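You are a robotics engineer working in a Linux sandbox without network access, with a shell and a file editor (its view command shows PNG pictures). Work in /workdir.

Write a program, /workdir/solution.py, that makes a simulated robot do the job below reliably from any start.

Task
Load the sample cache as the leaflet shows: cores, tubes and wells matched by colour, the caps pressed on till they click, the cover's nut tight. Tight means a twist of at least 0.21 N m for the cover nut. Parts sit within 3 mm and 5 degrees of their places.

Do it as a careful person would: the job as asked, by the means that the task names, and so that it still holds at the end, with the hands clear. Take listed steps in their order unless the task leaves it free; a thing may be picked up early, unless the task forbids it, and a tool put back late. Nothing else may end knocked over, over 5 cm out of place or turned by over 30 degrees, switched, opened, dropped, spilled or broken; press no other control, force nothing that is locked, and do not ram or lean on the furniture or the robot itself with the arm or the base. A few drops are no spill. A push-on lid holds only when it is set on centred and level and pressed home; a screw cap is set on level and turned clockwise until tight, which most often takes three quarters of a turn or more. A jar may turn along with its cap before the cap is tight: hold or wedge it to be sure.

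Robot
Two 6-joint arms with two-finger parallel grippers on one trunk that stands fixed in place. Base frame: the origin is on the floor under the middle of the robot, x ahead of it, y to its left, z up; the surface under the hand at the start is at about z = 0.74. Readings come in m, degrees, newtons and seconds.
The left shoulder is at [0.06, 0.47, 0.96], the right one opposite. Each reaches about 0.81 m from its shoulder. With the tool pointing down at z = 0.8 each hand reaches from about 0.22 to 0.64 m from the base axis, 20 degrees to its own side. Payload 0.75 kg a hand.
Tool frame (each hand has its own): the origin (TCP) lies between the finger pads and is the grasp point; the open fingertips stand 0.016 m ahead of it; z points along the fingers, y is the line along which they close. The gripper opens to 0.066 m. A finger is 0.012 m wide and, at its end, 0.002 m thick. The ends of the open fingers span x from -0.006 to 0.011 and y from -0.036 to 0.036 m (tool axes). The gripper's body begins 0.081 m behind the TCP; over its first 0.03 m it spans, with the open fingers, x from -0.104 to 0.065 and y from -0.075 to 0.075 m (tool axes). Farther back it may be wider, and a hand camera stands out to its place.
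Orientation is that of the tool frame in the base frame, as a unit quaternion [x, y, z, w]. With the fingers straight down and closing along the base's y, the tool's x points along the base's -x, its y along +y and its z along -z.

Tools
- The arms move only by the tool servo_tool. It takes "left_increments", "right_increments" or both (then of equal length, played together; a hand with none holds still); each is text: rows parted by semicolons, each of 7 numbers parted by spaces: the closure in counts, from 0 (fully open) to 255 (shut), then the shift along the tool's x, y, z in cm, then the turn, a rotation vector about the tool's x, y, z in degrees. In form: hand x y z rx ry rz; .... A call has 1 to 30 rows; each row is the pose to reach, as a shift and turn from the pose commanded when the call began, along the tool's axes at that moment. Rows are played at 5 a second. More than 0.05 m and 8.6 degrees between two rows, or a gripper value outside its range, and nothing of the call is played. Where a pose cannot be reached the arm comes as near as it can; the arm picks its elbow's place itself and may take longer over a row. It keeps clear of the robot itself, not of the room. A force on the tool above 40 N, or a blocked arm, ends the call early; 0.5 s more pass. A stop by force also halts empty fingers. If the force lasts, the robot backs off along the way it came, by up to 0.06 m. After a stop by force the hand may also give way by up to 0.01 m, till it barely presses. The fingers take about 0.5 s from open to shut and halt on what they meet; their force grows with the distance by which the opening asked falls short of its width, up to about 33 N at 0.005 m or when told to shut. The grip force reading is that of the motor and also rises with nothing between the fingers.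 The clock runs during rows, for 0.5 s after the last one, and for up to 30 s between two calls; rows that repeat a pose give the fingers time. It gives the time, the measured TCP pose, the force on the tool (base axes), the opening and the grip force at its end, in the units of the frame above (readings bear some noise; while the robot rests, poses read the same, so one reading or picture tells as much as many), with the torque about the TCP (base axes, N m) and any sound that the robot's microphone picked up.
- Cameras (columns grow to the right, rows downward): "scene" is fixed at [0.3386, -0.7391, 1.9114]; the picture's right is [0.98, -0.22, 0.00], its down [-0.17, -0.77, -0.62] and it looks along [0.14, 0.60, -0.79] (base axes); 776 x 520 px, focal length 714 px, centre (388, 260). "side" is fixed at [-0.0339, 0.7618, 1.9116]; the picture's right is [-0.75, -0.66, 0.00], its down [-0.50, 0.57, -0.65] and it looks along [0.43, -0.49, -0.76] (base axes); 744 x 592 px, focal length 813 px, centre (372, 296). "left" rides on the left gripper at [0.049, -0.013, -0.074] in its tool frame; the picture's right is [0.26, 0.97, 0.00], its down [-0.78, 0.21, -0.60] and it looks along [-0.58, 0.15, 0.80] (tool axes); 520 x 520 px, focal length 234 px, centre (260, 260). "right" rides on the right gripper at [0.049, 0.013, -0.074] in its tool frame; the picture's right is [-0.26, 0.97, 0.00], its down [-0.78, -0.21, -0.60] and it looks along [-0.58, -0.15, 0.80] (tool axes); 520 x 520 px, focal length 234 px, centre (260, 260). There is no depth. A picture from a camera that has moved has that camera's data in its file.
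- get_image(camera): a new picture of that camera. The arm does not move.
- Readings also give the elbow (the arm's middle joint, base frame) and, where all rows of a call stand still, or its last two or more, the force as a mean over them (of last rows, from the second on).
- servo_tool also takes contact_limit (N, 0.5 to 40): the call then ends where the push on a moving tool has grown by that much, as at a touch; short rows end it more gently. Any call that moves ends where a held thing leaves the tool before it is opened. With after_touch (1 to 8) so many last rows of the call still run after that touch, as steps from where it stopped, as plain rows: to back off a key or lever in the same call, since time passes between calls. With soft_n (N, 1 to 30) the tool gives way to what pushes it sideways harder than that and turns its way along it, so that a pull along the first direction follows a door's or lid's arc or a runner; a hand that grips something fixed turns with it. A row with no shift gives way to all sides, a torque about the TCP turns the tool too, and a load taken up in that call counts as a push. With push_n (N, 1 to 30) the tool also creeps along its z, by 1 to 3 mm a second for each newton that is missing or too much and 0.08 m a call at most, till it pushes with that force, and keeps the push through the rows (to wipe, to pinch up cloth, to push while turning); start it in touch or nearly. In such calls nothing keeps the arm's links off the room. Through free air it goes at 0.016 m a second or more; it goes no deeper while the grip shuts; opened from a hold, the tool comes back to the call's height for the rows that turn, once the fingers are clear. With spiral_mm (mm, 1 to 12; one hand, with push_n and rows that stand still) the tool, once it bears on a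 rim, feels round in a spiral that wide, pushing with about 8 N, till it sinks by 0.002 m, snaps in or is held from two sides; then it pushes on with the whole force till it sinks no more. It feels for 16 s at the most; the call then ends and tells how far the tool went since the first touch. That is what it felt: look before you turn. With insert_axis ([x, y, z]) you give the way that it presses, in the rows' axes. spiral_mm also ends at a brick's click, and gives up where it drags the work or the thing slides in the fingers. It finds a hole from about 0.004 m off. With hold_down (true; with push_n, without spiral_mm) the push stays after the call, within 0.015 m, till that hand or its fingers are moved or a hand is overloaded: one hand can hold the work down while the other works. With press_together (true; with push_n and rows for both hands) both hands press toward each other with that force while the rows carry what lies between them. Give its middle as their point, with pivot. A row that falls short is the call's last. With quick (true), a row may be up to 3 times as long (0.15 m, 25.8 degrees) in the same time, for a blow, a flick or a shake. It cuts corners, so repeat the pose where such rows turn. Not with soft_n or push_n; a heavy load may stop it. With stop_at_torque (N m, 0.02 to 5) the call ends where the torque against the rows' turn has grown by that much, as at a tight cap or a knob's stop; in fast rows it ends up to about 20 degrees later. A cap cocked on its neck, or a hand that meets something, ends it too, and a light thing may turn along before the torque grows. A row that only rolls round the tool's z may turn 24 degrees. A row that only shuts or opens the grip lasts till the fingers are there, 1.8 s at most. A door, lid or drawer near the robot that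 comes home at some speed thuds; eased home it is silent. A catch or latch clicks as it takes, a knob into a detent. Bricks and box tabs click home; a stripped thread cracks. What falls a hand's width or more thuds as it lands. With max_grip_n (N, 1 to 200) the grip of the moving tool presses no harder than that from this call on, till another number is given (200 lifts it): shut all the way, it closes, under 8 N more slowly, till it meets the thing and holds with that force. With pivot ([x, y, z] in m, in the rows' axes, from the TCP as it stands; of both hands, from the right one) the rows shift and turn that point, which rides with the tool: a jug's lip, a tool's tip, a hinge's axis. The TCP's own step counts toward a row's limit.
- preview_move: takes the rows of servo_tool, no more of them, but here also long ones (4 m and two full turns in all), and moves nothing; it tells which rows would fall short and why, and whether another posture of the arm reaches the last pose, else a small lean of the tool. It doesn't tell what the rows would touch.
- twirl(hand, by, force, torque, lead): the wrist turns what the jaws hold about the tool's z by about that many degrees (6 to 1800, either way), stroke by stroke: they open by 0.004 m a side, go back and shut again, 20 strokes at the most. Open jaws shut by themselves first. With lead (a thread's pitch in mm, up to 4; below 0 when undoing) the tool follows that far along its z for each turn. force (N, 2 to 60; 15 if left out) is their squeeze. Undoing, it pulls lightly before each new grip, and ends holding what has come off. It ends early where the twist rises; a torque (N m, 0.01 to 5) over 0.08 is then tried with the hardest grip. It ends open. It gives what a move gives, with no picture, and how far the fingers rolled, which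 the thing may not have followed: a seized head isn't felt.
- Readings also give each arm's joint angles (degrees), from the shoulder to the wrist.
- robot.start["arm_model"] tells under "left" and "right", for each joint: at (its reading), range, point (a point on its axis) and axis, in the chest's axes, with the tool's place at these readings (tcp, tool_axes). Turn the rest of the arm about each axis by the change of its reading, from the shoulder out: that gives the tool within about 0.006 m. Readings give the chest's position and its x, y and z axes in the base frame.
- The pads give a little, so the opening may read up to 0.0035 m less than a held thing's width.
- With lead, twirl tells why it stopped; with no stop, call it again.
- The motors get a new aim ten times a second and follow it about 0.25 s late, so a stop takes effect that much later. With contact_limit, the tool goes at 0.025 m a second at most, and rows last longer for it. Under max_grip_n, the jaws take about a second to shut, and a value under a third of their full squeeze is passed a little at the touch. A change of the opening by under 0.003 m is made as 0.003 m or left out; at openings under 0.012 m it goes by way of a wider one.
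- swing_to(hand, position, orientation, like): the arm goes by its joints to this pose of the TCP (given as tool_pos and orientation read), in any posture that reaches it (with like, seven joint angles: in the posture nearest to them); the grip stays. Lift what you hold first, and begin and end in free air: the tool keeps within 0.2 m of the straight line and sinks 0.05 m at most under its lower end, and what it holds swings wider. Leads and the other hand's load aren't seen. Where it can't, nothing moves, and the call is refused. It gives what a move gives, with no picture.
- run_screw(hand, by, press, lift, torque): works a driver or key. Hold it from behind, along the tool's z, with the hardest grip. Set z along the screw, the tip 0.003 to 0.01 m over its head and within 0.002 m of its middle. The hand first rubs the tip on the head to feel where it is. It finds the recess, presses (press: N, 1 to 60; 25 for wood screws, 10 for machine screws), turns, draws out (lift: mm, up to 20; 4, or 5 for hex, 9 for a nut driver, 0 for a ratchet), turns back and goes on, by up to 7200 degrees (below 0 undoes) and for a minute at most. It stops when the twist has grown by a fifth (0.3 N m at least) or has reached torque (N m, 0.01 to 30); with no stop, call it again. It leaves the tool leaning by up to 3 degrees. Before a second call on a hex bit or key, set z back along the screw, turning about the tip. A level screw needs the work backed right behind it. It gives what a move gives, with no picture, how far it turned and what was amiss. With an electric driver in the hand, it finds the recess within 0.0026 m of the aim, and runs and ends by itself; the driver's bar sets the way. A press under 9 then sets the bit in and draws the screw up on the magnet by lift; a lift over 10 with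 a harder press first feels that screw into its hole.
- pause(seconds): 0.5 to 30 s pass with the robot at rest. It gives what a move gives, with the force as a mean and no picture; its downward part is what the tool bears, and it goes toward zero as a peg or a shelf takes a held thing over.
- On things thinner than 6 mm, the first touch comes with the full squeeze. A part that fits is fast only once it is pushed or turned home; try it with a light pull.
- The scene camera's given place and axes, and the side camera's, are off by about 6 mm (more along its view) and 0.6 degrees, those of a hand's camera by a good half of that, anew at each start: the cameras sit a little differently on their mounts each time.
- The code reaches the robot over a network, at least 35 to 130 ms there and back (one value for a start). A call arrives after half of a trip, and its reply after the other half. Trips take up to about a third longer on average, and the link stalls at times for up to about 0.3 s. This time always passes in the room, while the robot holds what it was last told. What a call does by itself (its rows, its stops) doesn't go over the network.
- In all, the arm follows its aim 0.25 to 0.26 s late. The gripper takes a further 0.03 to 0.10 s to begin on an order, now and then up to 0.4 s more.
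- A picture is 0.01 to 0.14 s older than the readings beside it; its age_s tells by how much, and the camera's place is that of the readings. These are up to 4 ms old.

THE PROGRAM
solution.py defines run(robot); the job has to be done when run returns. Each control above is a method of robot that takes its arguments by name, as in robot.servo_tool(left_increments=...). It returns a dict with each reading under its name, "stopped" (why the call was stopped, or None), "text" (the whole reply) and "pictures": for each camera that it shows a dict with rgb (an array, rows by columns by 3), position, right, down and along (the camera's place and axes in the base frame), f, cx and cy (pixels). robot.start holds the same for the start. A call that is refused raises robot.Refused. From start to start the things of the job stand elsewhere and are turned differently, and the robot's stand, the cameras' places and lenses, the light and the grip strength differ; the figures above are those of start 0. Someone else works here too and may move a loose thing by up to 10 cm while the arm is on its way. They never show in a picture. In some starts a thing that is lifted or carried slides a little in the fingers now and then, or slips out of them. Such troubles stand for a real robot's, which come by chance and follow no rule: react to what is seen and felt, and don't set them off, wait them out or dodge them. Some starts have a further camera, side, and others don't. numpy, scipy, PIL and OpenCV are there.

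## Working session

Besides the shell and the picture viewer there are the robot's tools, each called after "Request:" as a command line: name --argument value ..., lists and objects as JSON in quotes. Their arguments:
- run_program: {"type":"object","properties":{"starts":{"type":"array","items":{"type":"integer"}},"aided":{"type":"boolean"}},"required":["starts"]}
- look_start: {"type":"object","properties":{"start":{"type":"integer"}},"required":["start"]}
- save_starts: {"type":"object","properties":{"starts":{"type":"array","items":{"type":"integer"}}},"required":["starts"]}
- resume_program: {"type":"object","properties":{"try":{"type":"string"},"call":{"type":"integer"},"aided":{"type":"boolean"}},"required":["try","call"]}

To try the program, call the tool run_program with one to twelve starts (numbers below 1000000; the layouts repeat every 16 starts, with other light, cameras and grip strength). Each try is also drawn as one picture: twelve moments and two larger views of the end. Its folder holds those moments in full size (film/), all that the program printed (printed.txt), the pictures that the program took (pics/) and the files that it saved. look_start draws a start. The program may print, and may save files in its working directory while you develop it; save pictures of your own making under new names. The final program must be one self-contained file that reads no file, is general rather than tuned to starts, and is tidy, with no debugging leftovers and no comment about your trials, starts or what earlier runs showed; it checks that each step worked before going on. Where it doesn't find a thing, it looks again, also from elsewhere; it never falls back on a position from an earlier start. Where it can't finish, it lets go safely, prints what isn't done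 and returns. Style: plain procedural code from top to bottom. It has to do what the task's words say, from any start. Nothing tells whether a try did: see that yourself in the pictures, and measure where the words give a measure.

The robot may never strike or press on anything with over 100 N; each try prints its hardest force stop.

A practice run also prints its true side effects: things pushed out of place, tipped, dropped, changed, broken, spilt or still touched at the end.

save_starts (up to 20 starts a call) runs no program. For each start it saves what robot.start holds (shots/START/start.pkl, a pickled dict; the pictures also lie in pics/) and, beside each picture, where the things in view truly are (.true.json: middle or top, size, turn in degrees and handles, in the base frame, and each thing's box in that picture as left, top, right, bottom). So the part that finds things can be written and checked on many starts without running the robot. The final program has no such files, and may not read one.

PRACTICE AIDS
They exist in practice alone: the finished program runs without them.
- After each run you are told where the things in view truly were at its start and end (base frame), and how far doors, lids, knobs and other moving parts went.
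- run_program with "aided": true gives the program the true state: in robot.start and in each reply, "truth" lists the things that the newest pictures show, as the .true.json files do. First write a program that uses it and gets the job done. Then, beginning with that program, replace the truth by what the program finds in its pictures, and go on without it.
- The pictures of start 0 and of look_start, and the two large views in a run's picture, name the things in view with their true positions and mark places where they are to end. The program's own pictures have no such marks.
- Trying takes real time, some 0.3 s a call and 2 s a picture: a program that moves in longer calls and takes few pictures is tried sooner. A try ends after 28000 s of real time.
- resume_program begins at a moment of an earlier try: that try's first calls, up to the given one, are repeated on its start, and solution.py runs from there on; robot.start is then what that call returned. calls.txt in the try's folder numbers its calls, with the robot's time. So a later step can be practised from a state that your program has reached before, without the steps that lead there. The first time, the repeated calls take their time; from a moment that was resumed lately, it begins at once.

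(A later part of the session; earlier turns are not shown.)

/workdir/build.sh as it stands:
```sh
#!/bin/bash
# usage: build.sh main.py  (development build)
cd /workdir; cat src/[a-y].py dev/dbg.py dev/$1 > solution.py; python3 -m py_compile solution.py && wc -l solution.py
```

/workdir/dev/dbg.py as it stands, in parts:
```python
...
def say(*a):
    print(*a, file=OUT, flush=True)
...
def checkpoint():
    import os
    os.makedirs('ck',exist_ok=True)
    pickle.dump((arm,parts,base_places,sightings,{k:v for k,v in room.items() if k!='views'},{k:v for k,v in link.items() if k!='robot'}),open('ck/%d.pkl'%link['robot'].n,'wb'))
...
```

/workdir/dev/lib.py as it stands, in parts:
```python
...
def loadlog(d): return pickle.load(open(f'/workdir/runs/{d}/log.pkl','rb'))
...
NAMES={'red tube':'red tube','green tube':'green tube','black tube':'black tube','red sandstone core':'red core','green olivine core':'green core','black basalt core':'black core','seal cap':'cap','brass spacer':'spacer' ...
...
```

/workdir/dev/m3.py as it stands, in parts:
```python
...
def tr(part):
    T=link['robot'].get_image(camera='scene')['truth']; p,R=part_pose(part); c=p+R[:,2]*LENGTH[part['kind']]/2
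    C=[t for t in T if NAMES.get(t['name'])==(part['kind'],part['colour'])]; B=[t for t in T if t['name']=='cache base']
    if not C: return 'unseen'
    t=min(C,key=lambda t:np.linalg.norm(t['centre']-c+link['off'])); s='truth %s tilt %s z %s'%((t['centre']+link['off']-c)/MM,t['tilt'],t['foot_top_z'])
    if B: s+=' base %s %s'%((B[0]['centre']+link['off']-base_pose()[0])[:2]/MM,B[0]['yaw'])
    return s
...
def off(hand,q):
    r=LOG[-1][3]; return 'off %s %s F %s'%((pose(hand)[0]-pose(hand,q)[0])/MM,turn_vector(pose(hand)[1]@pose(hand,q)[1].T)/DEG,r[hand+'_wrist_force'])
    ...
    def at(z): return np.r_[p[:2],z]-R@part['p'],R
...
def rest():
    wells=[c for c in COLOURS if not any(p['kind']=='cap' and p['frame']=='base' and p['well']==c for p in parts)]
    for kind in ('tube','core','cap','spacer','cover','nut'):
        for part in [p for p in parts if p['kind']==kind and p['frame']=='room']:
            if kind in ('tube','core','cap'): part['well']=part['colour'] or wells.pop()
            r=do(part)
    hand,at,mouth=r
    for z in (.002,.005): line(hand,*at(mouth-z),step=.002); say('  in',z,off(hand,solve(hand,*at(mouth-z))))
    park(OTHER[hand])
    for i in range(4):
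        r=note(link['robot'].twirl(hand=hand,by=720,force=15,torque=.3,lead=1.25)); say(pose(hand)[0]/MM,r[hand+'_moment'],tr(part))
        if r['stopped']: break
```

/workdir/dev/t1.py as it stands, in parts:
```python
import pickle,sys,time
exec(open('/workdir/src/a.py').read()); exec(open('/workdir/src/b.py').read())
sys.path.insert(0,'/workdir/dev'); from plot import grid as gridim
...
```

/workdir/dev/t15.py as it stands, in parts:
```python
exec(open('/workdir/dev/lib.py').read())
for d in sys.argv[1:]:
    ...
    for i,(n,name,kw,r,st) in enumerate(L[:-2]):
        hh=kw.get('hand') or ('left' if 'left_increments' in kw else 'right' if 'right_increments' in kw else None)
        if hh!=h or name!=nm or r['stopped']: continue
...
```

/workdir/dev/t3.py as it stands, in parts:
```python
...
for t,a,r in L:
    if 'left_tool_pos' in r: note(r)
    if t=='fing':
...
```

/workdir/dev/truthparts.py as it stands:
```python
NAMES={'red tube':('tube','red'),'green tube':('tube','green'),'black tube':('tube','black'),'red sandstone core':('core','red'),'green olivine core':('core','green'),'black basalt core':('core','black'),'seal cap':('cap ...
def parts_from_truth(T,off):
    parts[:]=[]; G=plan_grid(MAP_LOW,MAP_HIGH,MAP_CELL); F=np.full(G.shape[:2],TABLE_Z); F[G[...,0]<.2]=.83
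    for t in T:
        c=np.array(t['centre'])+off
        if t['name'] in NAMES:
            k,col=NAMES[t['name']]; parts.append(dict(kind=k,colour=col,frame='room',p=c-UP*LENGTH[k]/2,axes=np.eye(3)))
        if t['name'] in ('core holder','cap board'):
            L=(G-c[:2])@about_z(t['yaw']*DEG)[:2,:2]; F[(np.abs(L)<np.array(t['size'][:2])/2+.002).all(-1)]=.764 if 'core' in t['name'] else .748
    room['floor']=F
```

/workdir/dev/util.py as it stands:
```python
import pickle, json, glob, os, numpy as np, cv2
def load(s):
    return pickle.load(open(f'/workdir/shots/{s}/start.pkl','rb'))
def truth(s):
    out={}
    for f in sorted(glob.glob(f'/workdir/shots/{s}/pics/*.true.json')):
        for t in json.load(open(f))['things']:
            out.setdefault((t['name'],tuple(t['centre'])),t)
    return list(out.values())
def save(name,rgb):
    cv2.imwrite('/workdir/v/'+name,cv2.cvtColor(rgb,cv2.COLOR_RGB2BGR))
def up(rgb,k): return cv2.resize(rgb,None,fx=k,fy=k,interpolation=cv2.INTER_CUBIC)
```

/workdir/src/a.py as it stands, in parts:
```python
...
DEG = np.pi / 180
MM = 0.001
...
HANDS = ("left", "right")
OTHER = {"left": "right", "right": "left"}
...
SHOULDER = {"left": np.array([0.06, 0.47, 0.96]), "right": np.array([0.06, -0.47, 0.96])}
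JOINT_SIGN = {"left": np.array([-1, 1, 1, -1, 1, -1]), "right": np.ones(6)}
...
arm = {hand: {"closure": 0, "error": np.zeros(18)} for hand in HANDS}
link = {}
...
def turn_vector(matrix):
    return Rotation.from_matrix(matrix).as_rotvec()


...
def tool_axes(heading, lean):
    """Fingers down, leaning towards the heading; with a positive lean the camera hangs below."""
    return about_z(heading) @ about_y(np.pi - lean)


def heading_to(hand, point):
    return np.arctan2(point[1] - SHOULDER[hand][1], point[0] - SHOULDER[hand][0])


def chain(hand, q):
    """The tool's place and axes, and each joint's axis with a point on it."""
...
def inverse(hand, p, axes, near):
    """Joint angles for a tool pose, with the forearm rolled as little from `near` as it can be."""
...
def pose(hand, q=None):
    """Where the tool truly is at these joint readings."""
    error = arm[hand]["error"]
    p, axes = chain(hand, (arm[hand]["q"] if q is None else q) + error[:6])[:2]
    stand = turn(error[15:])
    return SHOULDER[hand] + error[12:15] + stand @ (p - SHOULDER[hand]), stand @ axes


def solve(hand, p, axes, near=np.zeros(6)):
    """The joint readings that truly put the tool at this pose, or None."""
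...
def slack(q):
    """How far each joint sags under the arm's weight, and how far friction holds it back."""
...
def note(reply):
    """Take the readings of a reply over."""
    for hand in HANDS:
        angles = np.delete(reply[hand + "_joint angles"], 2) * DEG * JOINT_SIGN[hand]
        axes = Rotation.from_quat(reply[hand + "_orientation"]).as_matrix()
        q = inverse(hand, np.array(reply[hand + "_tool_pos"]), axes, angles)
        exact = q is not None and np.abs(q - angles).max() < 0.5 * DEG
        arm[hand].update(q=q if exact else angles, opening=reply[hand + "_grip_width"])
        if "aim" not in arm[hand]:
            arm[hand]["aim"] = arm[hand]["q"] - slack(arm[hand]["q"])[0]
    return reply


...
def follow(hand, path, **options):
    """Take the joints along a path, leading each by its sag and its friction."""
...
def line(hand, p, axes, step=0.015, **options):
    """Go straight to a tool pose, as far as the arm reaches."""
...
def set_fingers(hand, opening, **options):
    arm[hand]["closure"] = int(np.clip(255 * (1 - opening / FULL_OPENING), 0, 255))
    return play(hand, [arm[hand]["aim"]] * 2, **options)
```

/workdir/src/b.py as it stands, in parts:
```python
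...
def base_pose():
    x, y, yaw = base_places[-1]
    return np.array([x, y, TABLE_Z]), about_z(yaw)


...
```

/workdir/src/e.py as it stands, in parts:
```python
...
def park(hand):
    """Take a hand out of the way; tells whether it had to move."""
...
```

```bash
cd /workdir; sed -n '/== cap/,$p' runs/011_start23/out.txt | cut -c1-330 | grep -v -e '  sw' -e '  base' -e '  up '
```

```text
== cap None call 281
  refit [ 0.75  0.45 -0.52] [-0.29 -0.53] 193 0.95
  down right [ 47.67  58.53  53.07   1.77  61.62 -35.95] off [-0.27  0.9  -0.93] [-0.    0.19  0.1 ] F [0.5, 1.5, 1.2]
  shut 0.0223 off [ 0.21  0.37 -1.29] [-0.11 -0.06  0.22] F [-0.2, 1.1, 4.9]
  refit [-0.13 -0.26 -0.32] [0.42 0.34] 60 0.81
   truth [-0.68  0.33  0.22] tilt 1 z [0.827, 0.852] base [-0.26  0.01] -63.0
  mouth off [-0.32 -0.98 -0.68] [-0.35  0.03  0.06] F [0.4, 0.3, 2.0]
  in 0.004 off [-0.57 -1.04  0.09] [ 0.03 -0.1  -0.02] F [0.1, 1.0, 1.9]
  in 0.008 off [-0.41  0.28  0.34] [ 0.1   0.03 -0.03] F [-2.9, -5.8, 0.8]
  in 0.012 off [0.41 0.12 1.98] [ 0.05 -0.24  0.07] F [-2.6, -1.8, 5.4]
  press 5 10.1 off [ 0.41  0.02 -0.11] [ 0.05 -0.24  0.07] F [-1.0, -0.8, 9.8] 0.0223
  press 10 10.1 off [ 0.37 -0.15 -0.02] [ 0.23 -0.08  0.19] F [1.2, 0.3, 14.9] 0.0223
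  press 15 10.2 off [ 0.2  -0.82 -0.06] [-0.04  0.1  -0.16] F [-0.8, -0.9, 20.0] 0.0223
  > 310 servo_tool ['heard: snap']
  press 20 11.7 off [-0.21 -0.75 -1.54] [-0.14 -0.06  0.02] F [-0.4, -1.5, 22.6] 0.022
  press 25 12.9 off [-0.81 -1.39 -1.15] [-0.25  0.23  0.28] F [-1.4, -4.1, 26.5] 0.022
  press 30 23.6 off [ -2.56  -3.51 -10.68] [-1.03  0.7   0.06] F [1.7, 5.6, 24.0] 0.022
   truth [-0.33 -0.11  0.8 ] tilt 0 z [0.808, 0.832] base [-0.26  0.01] -63.0
== cap None call 317
  refit [ 0.7   0.67 -0.28] [-0.23 -0.23] 192 0.92
  down right [40.66 52.3  63.83 -3.82 55.42 -3.98] off [-0.45 -0.04 -0.71] [-0.21  0.3  -0.  ] F [0.0, 0.9, 2.8]
  shut 0.022 off [-0.55  0.06 -1.3 ] [-0.22  0.28  0.14] F [-3.0, -2.6, 4.1]
  refit [-0.42 -0.36  0.09] [2.19 3.76] 80 0.7
   truth [-0.78  0.06  0.21] tilt 0 z [0.829, 0.853] base [0.13 0.04] -63.0
  mouth off [-0.38 -2.41 -0.79] [-0.24 -0.17  0.19] F [3.2, 6.3, -2.4]
  in 0.004 off [ 0.44 -0.18  1.99] [ 0.17 -0.19 -0.09] F [-1.7, -2.5, 1.4]
  in 0.008 off [-0.48 -1.27  1.19] [ 0.04 -0.02 -0.12] F [0.3, 0.4, 2.8]
  in 0.012 off [-0.21 -0.15  3.03] [ 0.07  0.11 -0.02] F [-3.7, -4.4, 3.3]
  press 5 9.1 off [-0.36 -0.63 -0.13] [-0.08  0.18 -0.17] F [-0.9, -1.7, 8.0] 0.022
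  press 10 9.6 off [-0.53 -1.05 -0.46] [-0.28  0.08 -0.19] F [0.5, 0.1, 14.5] 0.022
  press 15 9.9 off [-0.67 -0.97 -0.26] [-0.13  0.04 -0.3 ] F [-1.0, -0.7, 19.2] 0.022
  > 346 servo_tool ['heard: snap']
  press 20 11.4 off [-0.75 -1.46 -1.5 ] [-0.18  0.15 -0.46] F [1.3, 0.4, 22.5] 0.022
  press 25 12.5 off [-0.48 -1.94 -1.15] [-0.14  0.26 -0.3 ] F [2.0, 3.3, 25.0] 0.022
  press 30 22.5 off [-1.47 -4.43 -9.87] [-0.93  0.83 -0.29] F [3.1, 2.3, 23.8] 0.022
   truth [-0.36  1.01  0.8 ] tilt 0 z [0.808, 0.832] base [0.13 0.04] -63.0
== cap None call 353
  refit [ 1.08  0.35 -0.07] [-0.11  0.2 ] 193 0.79
  down right [36.71 41.94 84.55 -4.57 45.35 -1.55] off [ 0.13 -0.29 -0.06] [-0.12  0.21 -0.13] F [0.2, 0.5, 2.3]
  shut 0.022 off [ 0.13 -0.6  -0.36] [-0.11  0.21 -0.24] F [0.0, 0.0, 1.6]
  refit [ 0.1  0.6 -0.7] [-2.19  2.96] 80 0.91
   truth [ 0.84 -0.4   0.58] tilt 1 z [0.828, 0.853] base [0.09 0.05] -63.0
  mouth off [ 1.04 -1.31 -0.21] [ 0.18 -0.14  0.03] F [4.7, 8.9, -1.5]
  in 0.004 off [1.25 1.07 2.33] [ 0.38 -0.23 -0.03] F [-3.0, -6.7, 4.5]
  in 0.008 off [1.13 2.26 6.4 ] [ 0.73 -0.26 -0.08] F [1.5, 1.0, 11.9]
  in 0.012 off [0.91 1.44 8.28] [ 0.9  -0.48 -0.06] F [1.6, 3.7, 2.1]
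  press 5 9.2 off [-1.38 -3.38 -5.48] [-0.66  0.16  0.31] F [-2.2, -4.5, 0.4] 0.022
  press 10 10.7 off [-0.54 -1.   -1.51] [ 0.05  0.24 -0.2 ] F [1.9, 0.9, 14.7] 0.022
  > 382 servo_tool ['heard: snap']
  press 15 11.7 off [ 0.54 -1.38 -1.05] [-0.15  0.32 -0.16] F [1.5, -0.3, 20.6] 0.022
  press 20 11.8 off [ 0.54 -1.48 -0.11] [-0.15  0.32 -0.17] F [0.2, 0.4, 23.4] 0.022
  press 25 14.5 off [-0.23 -1.35 -2.71] [-0.22  0.46 -0.17] F [-0.2, 1.7, 25.0] 0.022
  press 30 23.8 off [-0.69 -3.18 -9.25] [-0.72  0.51 -0.3 ] F [1.8, 4.3, 23.6] 0.022
   truth [-0.39  0.24  0.8 ] tilt 0 z [0.808, 0.832] base [0.09 0.05] -63.0
== spacer None call 390
  refit [1.18 1.51 0.89] [-0.18 -0.16] 117 0.98
  down right [35.46 62.08 43.79  1.96 41.1  -9.54] off [-0.89 -2.43 -0.71] [-0.16 -0.04 -0.29] F [1.0, 1.6, 3.2]
  shut 0.014 off [-1.55 -1.29 -1.03] [-0.22 -0.06  0.34] F [-7.3, -5.0, 3.6]
  refit [-0.12 -0.56  0.03] [0.03 0.38] 148 0.93
   truth [-0.24  0.23 -0.44] tilt 1 z [0.874, 0.935] base [0.28 0.13] -63.0
  mouth off [-1.11 -0.47 -0.57] [-0.18  0.16  0.21] F [-3.4, -4.0, -0.2]
  in off [-0.31 -0.93 -0.74] [ 0.01 -0.09 -0.09] F [1.4, 1.3, 1.1]
  end 15 off [ 0.03 -0.47 -1.27] [-0.01 -0.14  0.02] F [0.7, 1.0, 2.2]
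   truth [ 0.28  0.13 -0.65] tilt 0 z [0.772, 0.833] base [0.28 0.13] -63.0
== cover None call 415
  refit [1.35 0.89 1.84] [-0.76  0.06] 394 0.85
  down right [26.72 54.48 58.89 -5.37 57.7   1.99] off [ 0.77  0.02 -0.86] [ 0.13 -0.13 -0.19] F [3.8, 0.9, 5.6]
  shut 0.0248 off [ 1.07  0.19 -0.65] [ 0.15 -0.24 -0.19] F [2.9, 1.0, 8.1]
  refit [ 0.33 -0.08 -0.45] [0.53 0.33] 254 0.79
   truth [-0.09  0.75 -1.  ] tilt 1 z [0.872, 0.891] base [-0.01  0.26] -63.0
  mouth off [-0.17  0.18 -1.3 ] [-0.22  0.06 -0.07] F [0.9, 1.2, 1.4]
  in off [ 0.2   0.64 -0.38] [-0.09 -0.02 -0.08] F [-0.3, 0.4, 2.0]
  end 0 off [0.23 0.54 1.43] [ 0.11 -0.13  0.06] F [-1.0, -2.5, 12.1]
   truth [-0.01  0.26 -0.45] tilt 0 z [0.833, 0.85] base [-0.01  0.26] -63.0
== nut None call 444
  refit [1.53 0.36 1.  ] [-0.52  0.  ] 214 0.7
  down right [29.13 42.77 82.43 -5.31 56.08  0.58] off [-1.39 -0.64 -0.57] [-0.18  0.1  -0.22] F [-0.4, -0.1, 1.6]
  shut 0.031 off [-0.95 -0.37 -0.94] [-0.05  0.   -0.11] F [-0.3, 0.0, 5.9]
  refit [-0.43 -0.27  1.07] [ 0.02 -0.05] 121 0.76
   truth [ 0.33  0.35 -2.  ] tilt 0 z [0.875, 0.891] base [0.18 0.29] -63.0
  mouth off [-0.96 -0.39 -0.49] [-0.26 -0.16  0.02] F [0.4, -0.2, 1.1]
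  in 0.002 off [-0.89 -0.02 -1.68] [-0.09  0.2  -0.06] F [0.4, -0.3, 2.4]
  in 0.005 off [-0.52 -0.34 -0.88] [-0.44  0.1   0.1 ] F [-1.0, -2.4, 5.6]
  > 471 twirl ['fingers rolled: 521.0', 'strokes: 9']
[306.15   0.93 883.97] [-0.05, 0.07, 0.02] truth [ -0.54   3.59 -10.48] tilt 0 z [0.856, 0.872] base [0.18 0.29] -63.0
  > 473 twirl ['fingers rolled: 181.0', 'strokes: 4']
[309.62   0.86 865.98] [0.07, 0.0, 0.02] truth [-3.89  3.68  6.51] tilt 0 z [0.855, 0.871] base [0.18 0.29] -63.0
  > 475 twirl ['fingers rolled: 221.0', 'strokes: 3']
[304.84   0.06 855.45] [-0.11, 0.08, 0.0] truth [ 1.06  4.52 16.03] tilt 0 z [0.854, 0.87] base [0.18 0.29] -63.0
  > 477 twirl ['fingers rolled: 360.0', 'strokes: 4']
[306.35   1.97 857.39] [-0.11, 0.12, -0.03] truth [-0.31  2.57 13.09] tilt 0 z [0.853, 0.869] base [0.18 0.29] -63.0
calls 478 real 1116
```

```bash
cd /workdir; sed -n '/== cap/,$p' runs/011_start4/out.txt | cut -c1-200 | grep -e press -e '  in' -e '>' -e '!' -e '==' | head -40; grep -e mouth -e ' down' runs/011_start23/out.txt | head -12 | cut -c1-150
```

```text
== cap None call 279
  in 0.004 off [ 0.2  -0.29 -0.17] [ 0.01 -0.05  0.04] F [0.3, 0.4, 2.9]
  in 0.008 off [ 0.13 -0.43  0.34] [-0.08 -0.08  0.06] F [0.0, 1.1, 2.0]
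  in 0.012 off [ 0.03 -0.12  1.9 ] [ 0.15  0.05 -0.15] F [-0.5, -0.6, 6.1]
  press 5 10.1 off [ 0.04 -0.23 -0.  ] [ 0.15  0.06 -0.14] F [-0.4, -0.1, 7.2] 0.0217
  press 10 10.3 off [ 0.02 -0.43 -0.22] [ 0.07 -0.25 -0.16] F [0.9, 2.0, 16.5] 0.0217
  press 15 10.7 off [-0.24 -0.59 -0.36] [-0.06 -0.05 -0.06] F [0.1, 0.8, 19.8] 0.0217
  > 308 servo_tool ['heard: snap']
  press 20 11.9 off [-0.23 -0.99 -1.21] [-0.21 -0.01 -0.01] F [-0.2, 0.5, 22.8] 0.0217
  press 25 11.9 off [-0.24 -1.14 -0.05] [-0.26 -0.17  0.09] F [-2.4, -3.6, 26.8] 0.0217
  press 30 12.8 off [-0.35 -1.38 -0.84] [-0.2 -0.   0. ] F [1.7, 2.3, 30.4] 0.022
== cap None call 315
  in 0.004 off [ 0.32 -0.54 -0.44] [-0.07  0.02  0.05] F [-2.0, -5.2, 1.5]
  in 0.008 off [ 0.46 -0.59 -0.45] [-0.16  0.01 -0.04] F [0.0, 0.4, 2.5]
  in 0.012 off [0.59 0.06 1.37] [-0.13 -0.09 -0.02] F [2.2, 0.8, 6.3]
  press 5 10.8 off [ 0.74 -0.32 -0.2 ] [ 0.11 -0.15  0.02] F [-0.6, -0.9, 8.4] 0.0225
  press 10 10.8 off [ 0.96 -0.42 -0.01] [-0.01 -0.18  0.12] F [1.5, 3.4, 15.7] 0.0225
  press 15 11.0 off [ 0.96 -0.58 -0.18] [-0.08 -0.31 -0.  ] F [1.3, 2.9, 20.6] 0.0225
  > 345 servo_tool ['heard: snap']
  press 20 12.1 off [ 0.76 -1.16 -1.12] [-0.21 -0.33  0.22] F [0.4, -0.2, 22.9] 0.0225
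  press 25 12.3 off [ 0.69 -1.58 -0.24] [-0.35 -0.24  0.21] F [-2.6, -2.7, 28.7] 0.0225
  press 30 13.8 off [ 0.6  -1.54 -1.51] [-0.07 -0.29  0.04] F [1.2, 4.0, 30.8] 0.0225
== cap None call 352
  in 0.004 off [-0.27 -0.79 -0.93] [-0.41  0.12  0.09] F [0.6, -0.1, 1.5]
  in 0.008 off [-0.24 -0.69 -1.02] [-0.04  0.07 -0.29] F [0.2, 1.5, 4.1]
  in 0.012 off [-0.07 -0.27  2.49] [-0.05 -0.08  0.22] F [-3.9, -4.1, 5.4]
  press 5 9.6 off [ 0.12  0.12 -0.1 ] [-0.05 -0.08  0.21] F [-0.1, 0.7, 7.9] 0.022
  press 10 10.7 off [-0.38 -1.25 -1.09] [-0.16 -0.12  0.33] F [-1.7, -3.1, 14.4] 0.022
  press 15 11.0 off [-0.1  -1.05 -0.32] [-0.05 -0.07  0.24] F [-0.7, -3.0, 18.8] 0.022
  > 381 servo_tool ['heard: snap']
  press 20 11.6 off [-0.54 -1.44 -0.57] [-0.38 -0.09  0.04] F [-2.8, -4.3, 23.7] 0.022
  press 25 12.1 off [-0.27 -1.31 -0.48] [-0.36 -0.21  0.3 ] F [-2.2, -3.9, 28.0] 0.022
  press 30 14.6 off [-0.26 -1.78 -2.49] [-0.6  -0.18  0.14] F [-2.2, -3.2, 30.9] 0.0222
== spacer None call 388
    plan=plan_move(part,seat(part)[2],[0] if kind=='nut' else range(-45,50,5)); hand=plan['hand']
  down left [-15.42  46.33  65.53   0.81  59.12   7.28] off [-0.18  1.83  0.12] [-0.07  0.1   0.13] F [0.5, -0.3, 1.8]
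  mouth off [ 0.2   0.12 -1.81] [ 0.14  0.04 -0.09] F [0.8, -0.3, 1.5]
  down left [-25.15  45.54  66.88   1.64  59.57  -0.64] off [-1.34  0.74 -1.2 ] [ 0.1   0.43 -0.01] F [-1.2, 0.2, 2.1]
  mouth off [-0.85 -0.02 -0.34] [-0.09  0.1  -0.14] F [-1.9, 4.1, 0.9]
  down left [-30.33  49.94  58.46   1.92  63.36  -3.05] off [-0.2 -0.3 -1.1] [-0.16 -0.05  0.16] F [1.0, -0.8, 1.1]
  mouth off [0.05 1.08 0.12] [0.18 0.17 0.05] F [-2.9, 7.4, 0.0]
  down left [-27.61  37.63  83.82   1.62  54.69  -1.07] off [-0.33  0.27  0.16] [0.   0.07 0.1 ] F [0.7, -0.3, 1.5]
  mouth off [ 0.43 -0.09  1.5 ] [-0.15 -0.2   0.02] F [-4.1, 6.5, -0.5]
  down left [-33.34  41.55  76.43   2.11  57.97  -3.81] off [-1.68  0.63 -0.49] [-0.03  0.32  0.18] F [-2.4, 0.3, 1.3]
  mouth off [0.58 0.78 0.27] [ 0.06 -0.24 -0.24] F [-1.7, 4.8, 0.5]
  down left [-21.58  34.8   89.21   1.64  52.21   1.62] off [-1.74  0.9  -1.4 ] [ 0.14 -0.09  0.03] F [-0.8, 0.3, 2.5]
  mouth off [ 0.99 -0.28 -0.24] [ 0.09 -0.08  0.01] F [-2.5, 7.2, 1.3]
```

View /workdir/runs/011_start23/film.png

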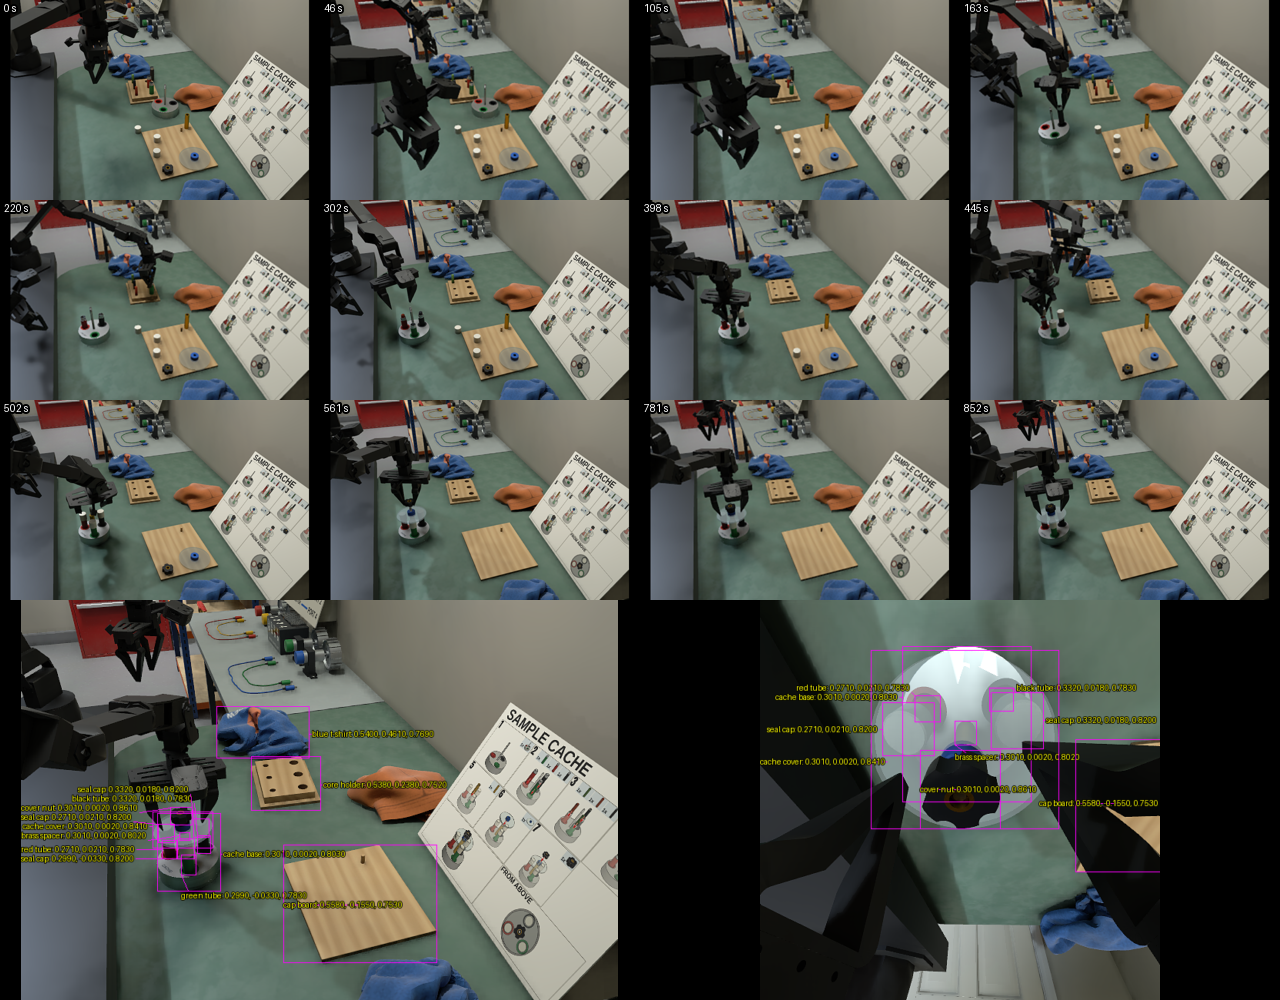

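```bash
cd /workdir; python3 - <<'E'
a=open('src/a.py').read()
a+='''

def roll(hand, angle, step, **options):
    """Turn the hand about its own axis, clockwise as seen from the wrist."""
    state = arm[hand]
    angles = np.linspace(0, angle / DEG, int(abs(angle) / step) + 2)[1:]
    rows = ";".join("%d 0 0 0 0 0 %.2f" % (state["closure"], a) for a in angles)
    reply = note(link["robot"].servo_tool(**{hand + "_increments": rows}, **options))
    state["aim"] = state["q"] - slack(state["q"])[0] if reply["stopped"] else state["aim"] + [0, 0, 0, 0, 0, angle]
    return reply
'''
open('src/a.py','w').write(a)
m=open('dev/m3.py').read()
m=m[:m.index("    for z in (.002,.005)")]+'''    line(hand,*at(mouth-.009),step=.003); say('  in',off(hand,solve(hand,*at(mouth-.009))))
    park(OTHER[hand]); z=pose(hand)[0][2]; checkpoint(); say('call',link['robot'].n)
    def centre(z,j6):
        p=np.r_[base_pose()[0][:2],z]; q=solve(hand,p,tool_axes(heading_to(hand,p),0)); q[5]=j6; return q
    for i in range(12):
        j=arm[hand]['q'][5]; r=roll(hand,152*DEG-j,12*DEG,stop_at_torque=.2); turned=arm[hand]['q'][5]-j; z-=turned/2/np.pi*1.25*MM
        say('stroke',i,round(turned/DEG),r[hand+'_moment'],off(hand,centre(z,arm[hand]['q'][5])),arm[hand]['opening'],tr(part)[30:70],link['robot'].n)
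        if r['stopped']: break
        set_fingers(hand,.043); roll(hand,-300*DEG,23*DEG); q=centre(z,arm[hand]['q'][5]); say('   back',off(hand,q)); follow(hand,[q]); set_fingers(hand,0); say('   shut',off(hand,q))
    for i in range(6):
        r=roll(hand,4*DEG,1*DEG); say('more',round(arm[hand]['q'][5]/DEG,1),r[hand+'_moment'],arm[hand]['opening'],tr(part)[30:])
        if abs(r[hand+'_moment'][2])>.5: break
'''
open('dev/m3.py','w').write(m)
E
./build.sh m3.py; ls runs/011_start23/ck; echo /workdir/runs/011_start23/ck/444.pkl > dev/resume.txt
python3 -c "
exec(open('dev/lib.py').read())
for s in range(16):
    print(s,[(t['name'],t['tilt'],round(min(np.linalg.norm((t['centre']-SHOULDER[h])[:2]) for h in HANDS),3)) for t in truth(s) if t['name'] in NAMES and min(np.linalg.norm((t['centre']-SHOULDER[h])[:2]) for h in HANDS)>(.66 if 'nut' not in t['name'] else .56)])"
```

```text
1081 solution.py
120.pkl
147.pkl
174.pkl
201.pkl
228.pkl
255.pkl
281.pkl
317.pkl
353.pkl
390.pkl
415.pkl
444.pkl
0 [('brass spacer', 0, np.float64(0.674))]
1 [('brass spacer', 0, np.float64(0.665))]
2 [('brass spacer', 0, np.float64(0.675))]
3 [('brass spacer', 0, np.float64(0.728)), ('cache cover', 0, np.float64(0.67)), ('cover nut', 0, np.float64(0.574))]
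4 [('brass spacer', 0, np.float64(0.737))]
5 []
6 []
7 [('brass spacer', 0, np.float64(0.696))]
8 []
9 []
10 []
11 [('green tube', 90, np.float64(0.673)), ('cache cover', 0, np.float64(0.662))]
12 [('brass spacer', 0, np.float64(0.668)), ('cache cover', 0, np.float64(0.671))]
13 [('brass spacer', 0, np.float64(0.669))]
14 [('brass spacer', 0, np.float64(0.691)), ('cache cover', 9, np.float64(0.693)), ('seal cap', 0, np.float64(0.676))]
15 []
```

Request:
resume_program --try "011_start23" --call 444 --aided true

```text
start 23: the program ran to its end; ended at 668 s after 81 calls; force stops 0; side effects: cache nut is still touched; picture: runs/012_start23/film.png
truly, at the start (base frame, m): cache base middle [0.59, 0.069, 0.803], turned -89.0 degrees; black tube middle [0.61, 0.321, 0.783], turned -156.0 degrees; black basalt core middle [0.506, 0.241, 0.777], turned 85.0 degrees; red tube middle [0.572, 0.235, 0.783], turned 85.0 degrees; red sandstone core middle [0.501, 0.187, 0.777], turned 85.0 degrees; green tube middle [0.567, 0.18, 0.783], turned 85.0 degrees; green olivine core middle [0.511, 0.296, 0.777], turned 85.0 degrees; brass spacer middle [0.628, -0.068, 0.778], turned -116.0 degrees; cache cover middle [0.592, -0.222, 0.756], turned -69.0 degrees; seal cap middle [0.453, -0.027, 0.752], turned 87.0 degrees; seal cap middle [0.503, -0.104, 0.76], turned -176.0 degrees; seal cap middle [0.481, -0.171, 0.76], turned -143.0 degrees; cover nut middle [0.493, -0.245, 0.756], turned 90.0 degrees; core holder middle [0.539, 0.238, 0.752], turned -95.0 degrees; cap board middle [0.558, -0.155, 0.753], turned -90.0 degrees; blue t-shirt middle [0.54, 0.461, 0.769], its own corners (two of the hem, then the upper outer ends) [[0.641, 0.413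, 0.742], [0.543, 0.524, 0.741], [0.543, 0.503, 0.76], [0.576, 0.381, 0.741]], the middle of its top edge [0.472, 0.483, 0.745], 21% lying open
truly, at the end (base frame, m): cache base middle [0.302, -0.004, 0.803], turned -76.0 degrees; black tube middle [0.337, 0.004, 0.784], turned 94.0 degrees; black basalt core middle [0.336, 0.004, 0.8], turned -4.0 degrees; red tube middle [0.279, 0.022, 0.784], turned 32.0 degrees; red sandstone core middle [0.278, 0.021, 0.8], turned 34.0 degrees; green tube middle [0.293, -0.037, 0.783], turned 11.0 degrees; green olivine core middle [0.293, -0.038, 0.799], turned 39.0 degrees; brass spacer middle [0.302, -0.004, 0.803], turned -69.0 degrees; cache cover middle [0.302, -0.004, 0.842], turned -42.0 degrees; seal cap middle [0.337, 0.004, 0.821], turned 30.0 degrees; seal cap middle [0.293, -0.038, 0.82], turned -166.0 degrees; seal cap middle [0.278, 0.021, 0.821], turned -56.0 degrees; cover nut middle [0.302, -0.005, 0.858], turned 99.0 degrees; cap board middle [0.558, -0.154, 0.753], turned -90.0 degrees; core holder middle [0.537, 0.239, 0.752], turned -95.0 degrees; blue t-shirt middle [0.54, 0.461, 0.769], its own corners (two of the hem, then the upper outer ends) [[0.641, 0.413, 0.742], [0.543, 0.524, 0.741], [0.543, 0.503, 0.76], [0.576, 0.381, 0.741]], the middle of its top edge [0.472, 0.483, 0.745], 21% lying open
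```

```bash
cd /workdir; cut -c1-260 runs/012_start23/out.txt
```

```text
== nut None call 444
  refit [1.61 0.36 0.63] [-0.56 -0.07] 213 0.69
  down right [29.1  42.78 82.48 -5.25 55.95  3.47] off [-0.42 -0.51 -0.07] [-0.13  0.14  0.12] F [-5.0, -2.4, 2.1]
  shut 0.031 off [ 0.65  0.64 -0.3 ] [ 0.14 -0.03 -0.36] F [-5.1, -3.3, 2.2]
  up 0.031 [ 0.89 -0.32 19.19]
  sw 38 [-87.79   2.82 108.76  38.6   57.99 -81.18]
  base True True [-0.12  0.09 -0.16]
  refit [-0.29  0.52  1.58] [0.24 0.46] 121 0.74
   truth [ 0.03  0.55 -1.9 ] tilt 1 z [0.875, 0.892] base [0.11 0.18] -63.0
  mouth off [-0.3  -0.89 -0.56] [-0.11  0.05 -0.17] F [0.1, 0.6, 1.0]
  in off [-0.59 -0.87  3.41] [-0.27  0.07  0.  ] F [-2.2, -3.6, 11.7]
call 469
stroke 0 152 [-0.23, 0.1, 0.06] off [ 0.22 -0.08 -0.66] [ 0.34 -0.45  0.13] F [0.0, -0.5, 13.4] 0.0302  0 z [0.857, 0.873] base [0.11 0.18] -63 471
   back off [-0.47 -0.92 -6.85] [ 0.06 -0.05  0.01] F [-1.8, -4.1, 1.1]
   shut off [-0.18 -0.12 -0.21] [ 0.18 -0.   -0.16] F [2.7, 4.7, -0.4]
stroke 1 299 [-0.06, 0.04, 0.05] off [ 1.46 -3.39  0.3 ] [-0.53  0.27 -0.3 ] F [1.7, 1.1, -1.3] 0.0313  0 z [0.856, 0.872] base [ 1.11 -3.82] - 477
   back off [1.76 0.93 5.24] [ 0.5  -0.27 -0.11] F [5.4, 10.1, -0.4]
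   shut off [ 2.62 -2.93 -1.29] [-0.14 -0.11 -0.07] F [-1.5, -7.0, 3.1]
stroke 2 299 [-0.13, 0.25, 0.07] off [ 1.37 -2.32 -1.18] [-0.47  0.05 -0.14] F [-0.9, -2.1, 3.1] 0.031  0 z [0.855, 0.871] base [ 1.11 -3.82] - 483
   back off [-1.02 -2.   -5.03] [-0.34  0.11  0.04] F [-0.3, 0.5, 0.2]
   shut off [ 2.3  -2.81  0.46] [-0.32  0.11 -0.25] F [2.4, 1.5, -1.6]
stroke 3 299 [-0.16, 0.03, 0.04] off [-0.54 -2.27  0.73] [-0.47  0.36 -0.13] F [-0.7, -1.4, -6.4] 0.0302  0 z [0.854, 0.87] base [-0.89 -2.82] -7 489
   back off [0.47 0.87 5.38] [ 0.55 -0.02 -0.14] F [2.5, 6.5, -0.3]
   shut off [ 0.06 -3.26 -0.87] [-0.22 -0.34 -0.19] F [-0.9, -4.1, 4.4]
stroke 4 299 [-0.15, 0.19, 0.02] off [-0.59 -2.23 -1.27] [-0.71 -0.04  0.17] F [-0.9, -4.8, 2.9] 0.0302  0 z [0.853, 0.869] base [-0.89 -2.82] - 495
   back off [-1.05 -1.81 -3.81] [-0.54  0.03  0.15] F [-2.3, -5.2, -0.4]
   shut off [ 1.3  -2.21  0.04] [-0.31  0.09 -0.28] F [0.4, -0.9, -1.9]
stroke 5 299 [-0.3, 0.01, 0.05] off [-0.29 -0.9   1.05] [-0.06  0.11 -0.06] F [1.3, 2.4, -4.6] 0.0302  0 z [0.852, 0.868] base [ 0.11 -2.82] - 501
   back off [1.19 1.85 5.75] [ 0.58 -0.14 -0.11] F [4.4, 9.1, -0.8]
   shut off [ 2.31 -1.87  0.41] [-0.21 -0.35 -0.26] F [-2.8, -7.1, 1.5]
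stroke 6 299 [-0.08, -0.06, 0.01] off [-0.01 -0.55 -0.11] [-0.24 -0.2   0.16] F [0.4, -2.4, 3.9] 0.031  0 z [0.851, 0.867] base [ 0.11 -2.82] - 507
   back off [-1.24 -1.4  -4.12] [-0.57  0.13  0.14] F [0.0, 0.7, 0.1]
   shut off [ 3.17 -1.02  0.86] [-0.05  0.01 -0.18] F [1.9, 4.7, -0.2]
  ! 512 servo_tool stopped in row 24 (right hand): the torque grew by the amount asked; the commanded pose is now the measured one
stroke 7 268 [0.05, -0.23, -0.13] off [-1.99 -0.11  2.24] [0.06 0.06 0.13] F [-1.9, -4.1, -0.7] 0.0295  0 z [0.85, 0.866] base [ 2.11 -4.82] -7 513
more 121.3 [-0.12, 0.1, 0.11] 0.0292  0 z [0.85, 0.866] base [ 2.11 -4.82] -76.0
more 125.2 [0.13, -0.12, 0.1] 0.0284  0 z [0.85, 0.866] base [ 2.11 -4.82] -76.0
more 128.8 [0.14, 0.0, 0.18] 0.0281  0 z [0.85, 0.866] base [ 1.11 -4.82] -76.0
more 132.1 [0.11, -0.05, 0.32] 0.0277  1 z [0.85, 0.867] base [ 1.11 -5.82] -76.0
more 136.2 [0.2, -0.14, 0.27] 0.0266 ilt 1 z [0.85, 0.867] base [ 1.11 -5.82] -76.0
more 139.6 [0.1, -0.09, 0.38] 0.0263 ilt 1 z [0.85, 0.867] base [ 1.11 -5.82] -76.0
calls 525 real 225
```

```bash
cd /workdir; cat > dev/t16.py <<'E'
exec(open('/workdir/dev/lib.py').read())
np.set_printoptions(precision=3)
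for d in ('011_start4','011_start23'):
    L,err,bp,keep=loadlog(d); X=[];Y=[];Z=[]
    for i,(n,name,kw,r,st) in enumerate(L):
        for h in HANDS:
            a=np.delete(r[h+'_joint angles'],2)*DEG*JOINT_SIGN[h]; R=Rotation.from_quat(r[h+'_orientation']).as_matrix(); p=np.array(r[h+'_tool_pos'])
            q=inverse(h,p,R,a); p2,R2=chain(h,a)[:2]
            if q is not None: X.append(np.r_[(q-a)/DEG,(p-p2)/MM,turn_vector(R@R2.T)/DEG])
            hh=kw.get('hand') or ('left' if 'left_increments' in kw else 'right' if 'right_increments' in kw else None)
            if i>3 and hh==OTHER[h] and all((x[2].get('hand')!=h and h+'_increments' not in x[2]) for x in L[i-3:i]):
                r0=L[i-1][3]; Y.append(np.r_[np.delete(np.subtract(r[h+'_joint angles'],r0[h+'_joint angles']),2),(p-r0[h+'_tool_pos'])/MM,turn_vector(R@Rotation.from_quat(r0[h+'_orientation']).as_matrix().T)/DEG])
    X=np.array(X);Y=np.array(Y); print(X.mean(0),'\n',X.std(0)); print('idle diff/sqrt2',len(Y),1.48*np.median(np.abs(Y),0)/1.414,'\n',Y.std(0)/1.414)
L=loadlog('011_start23')[0]
for n,name,kw,r,st in L[281:300]: print(n,name,round(r['time'],1),r['left_joint angles'],r['left_tool_pos'],r['left_orientation'])
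E
python3 dev/t16.py
```

```text
Traceback (most recent call last):
  File "/workdir/dev/t16.py", line 7, in <module>
    a=np.delete(r[h+'_joint angles'],2)*DEG*JOINT_SIGN[h]; R=Rotation.from_quat(r[h+'_orientation']).as_matrix(); p=np.array(r[h+'_tool_pos'])
                ~^^^^^^^^^^^^^^^^^^^
KeyError: 'left_joint angles'
```

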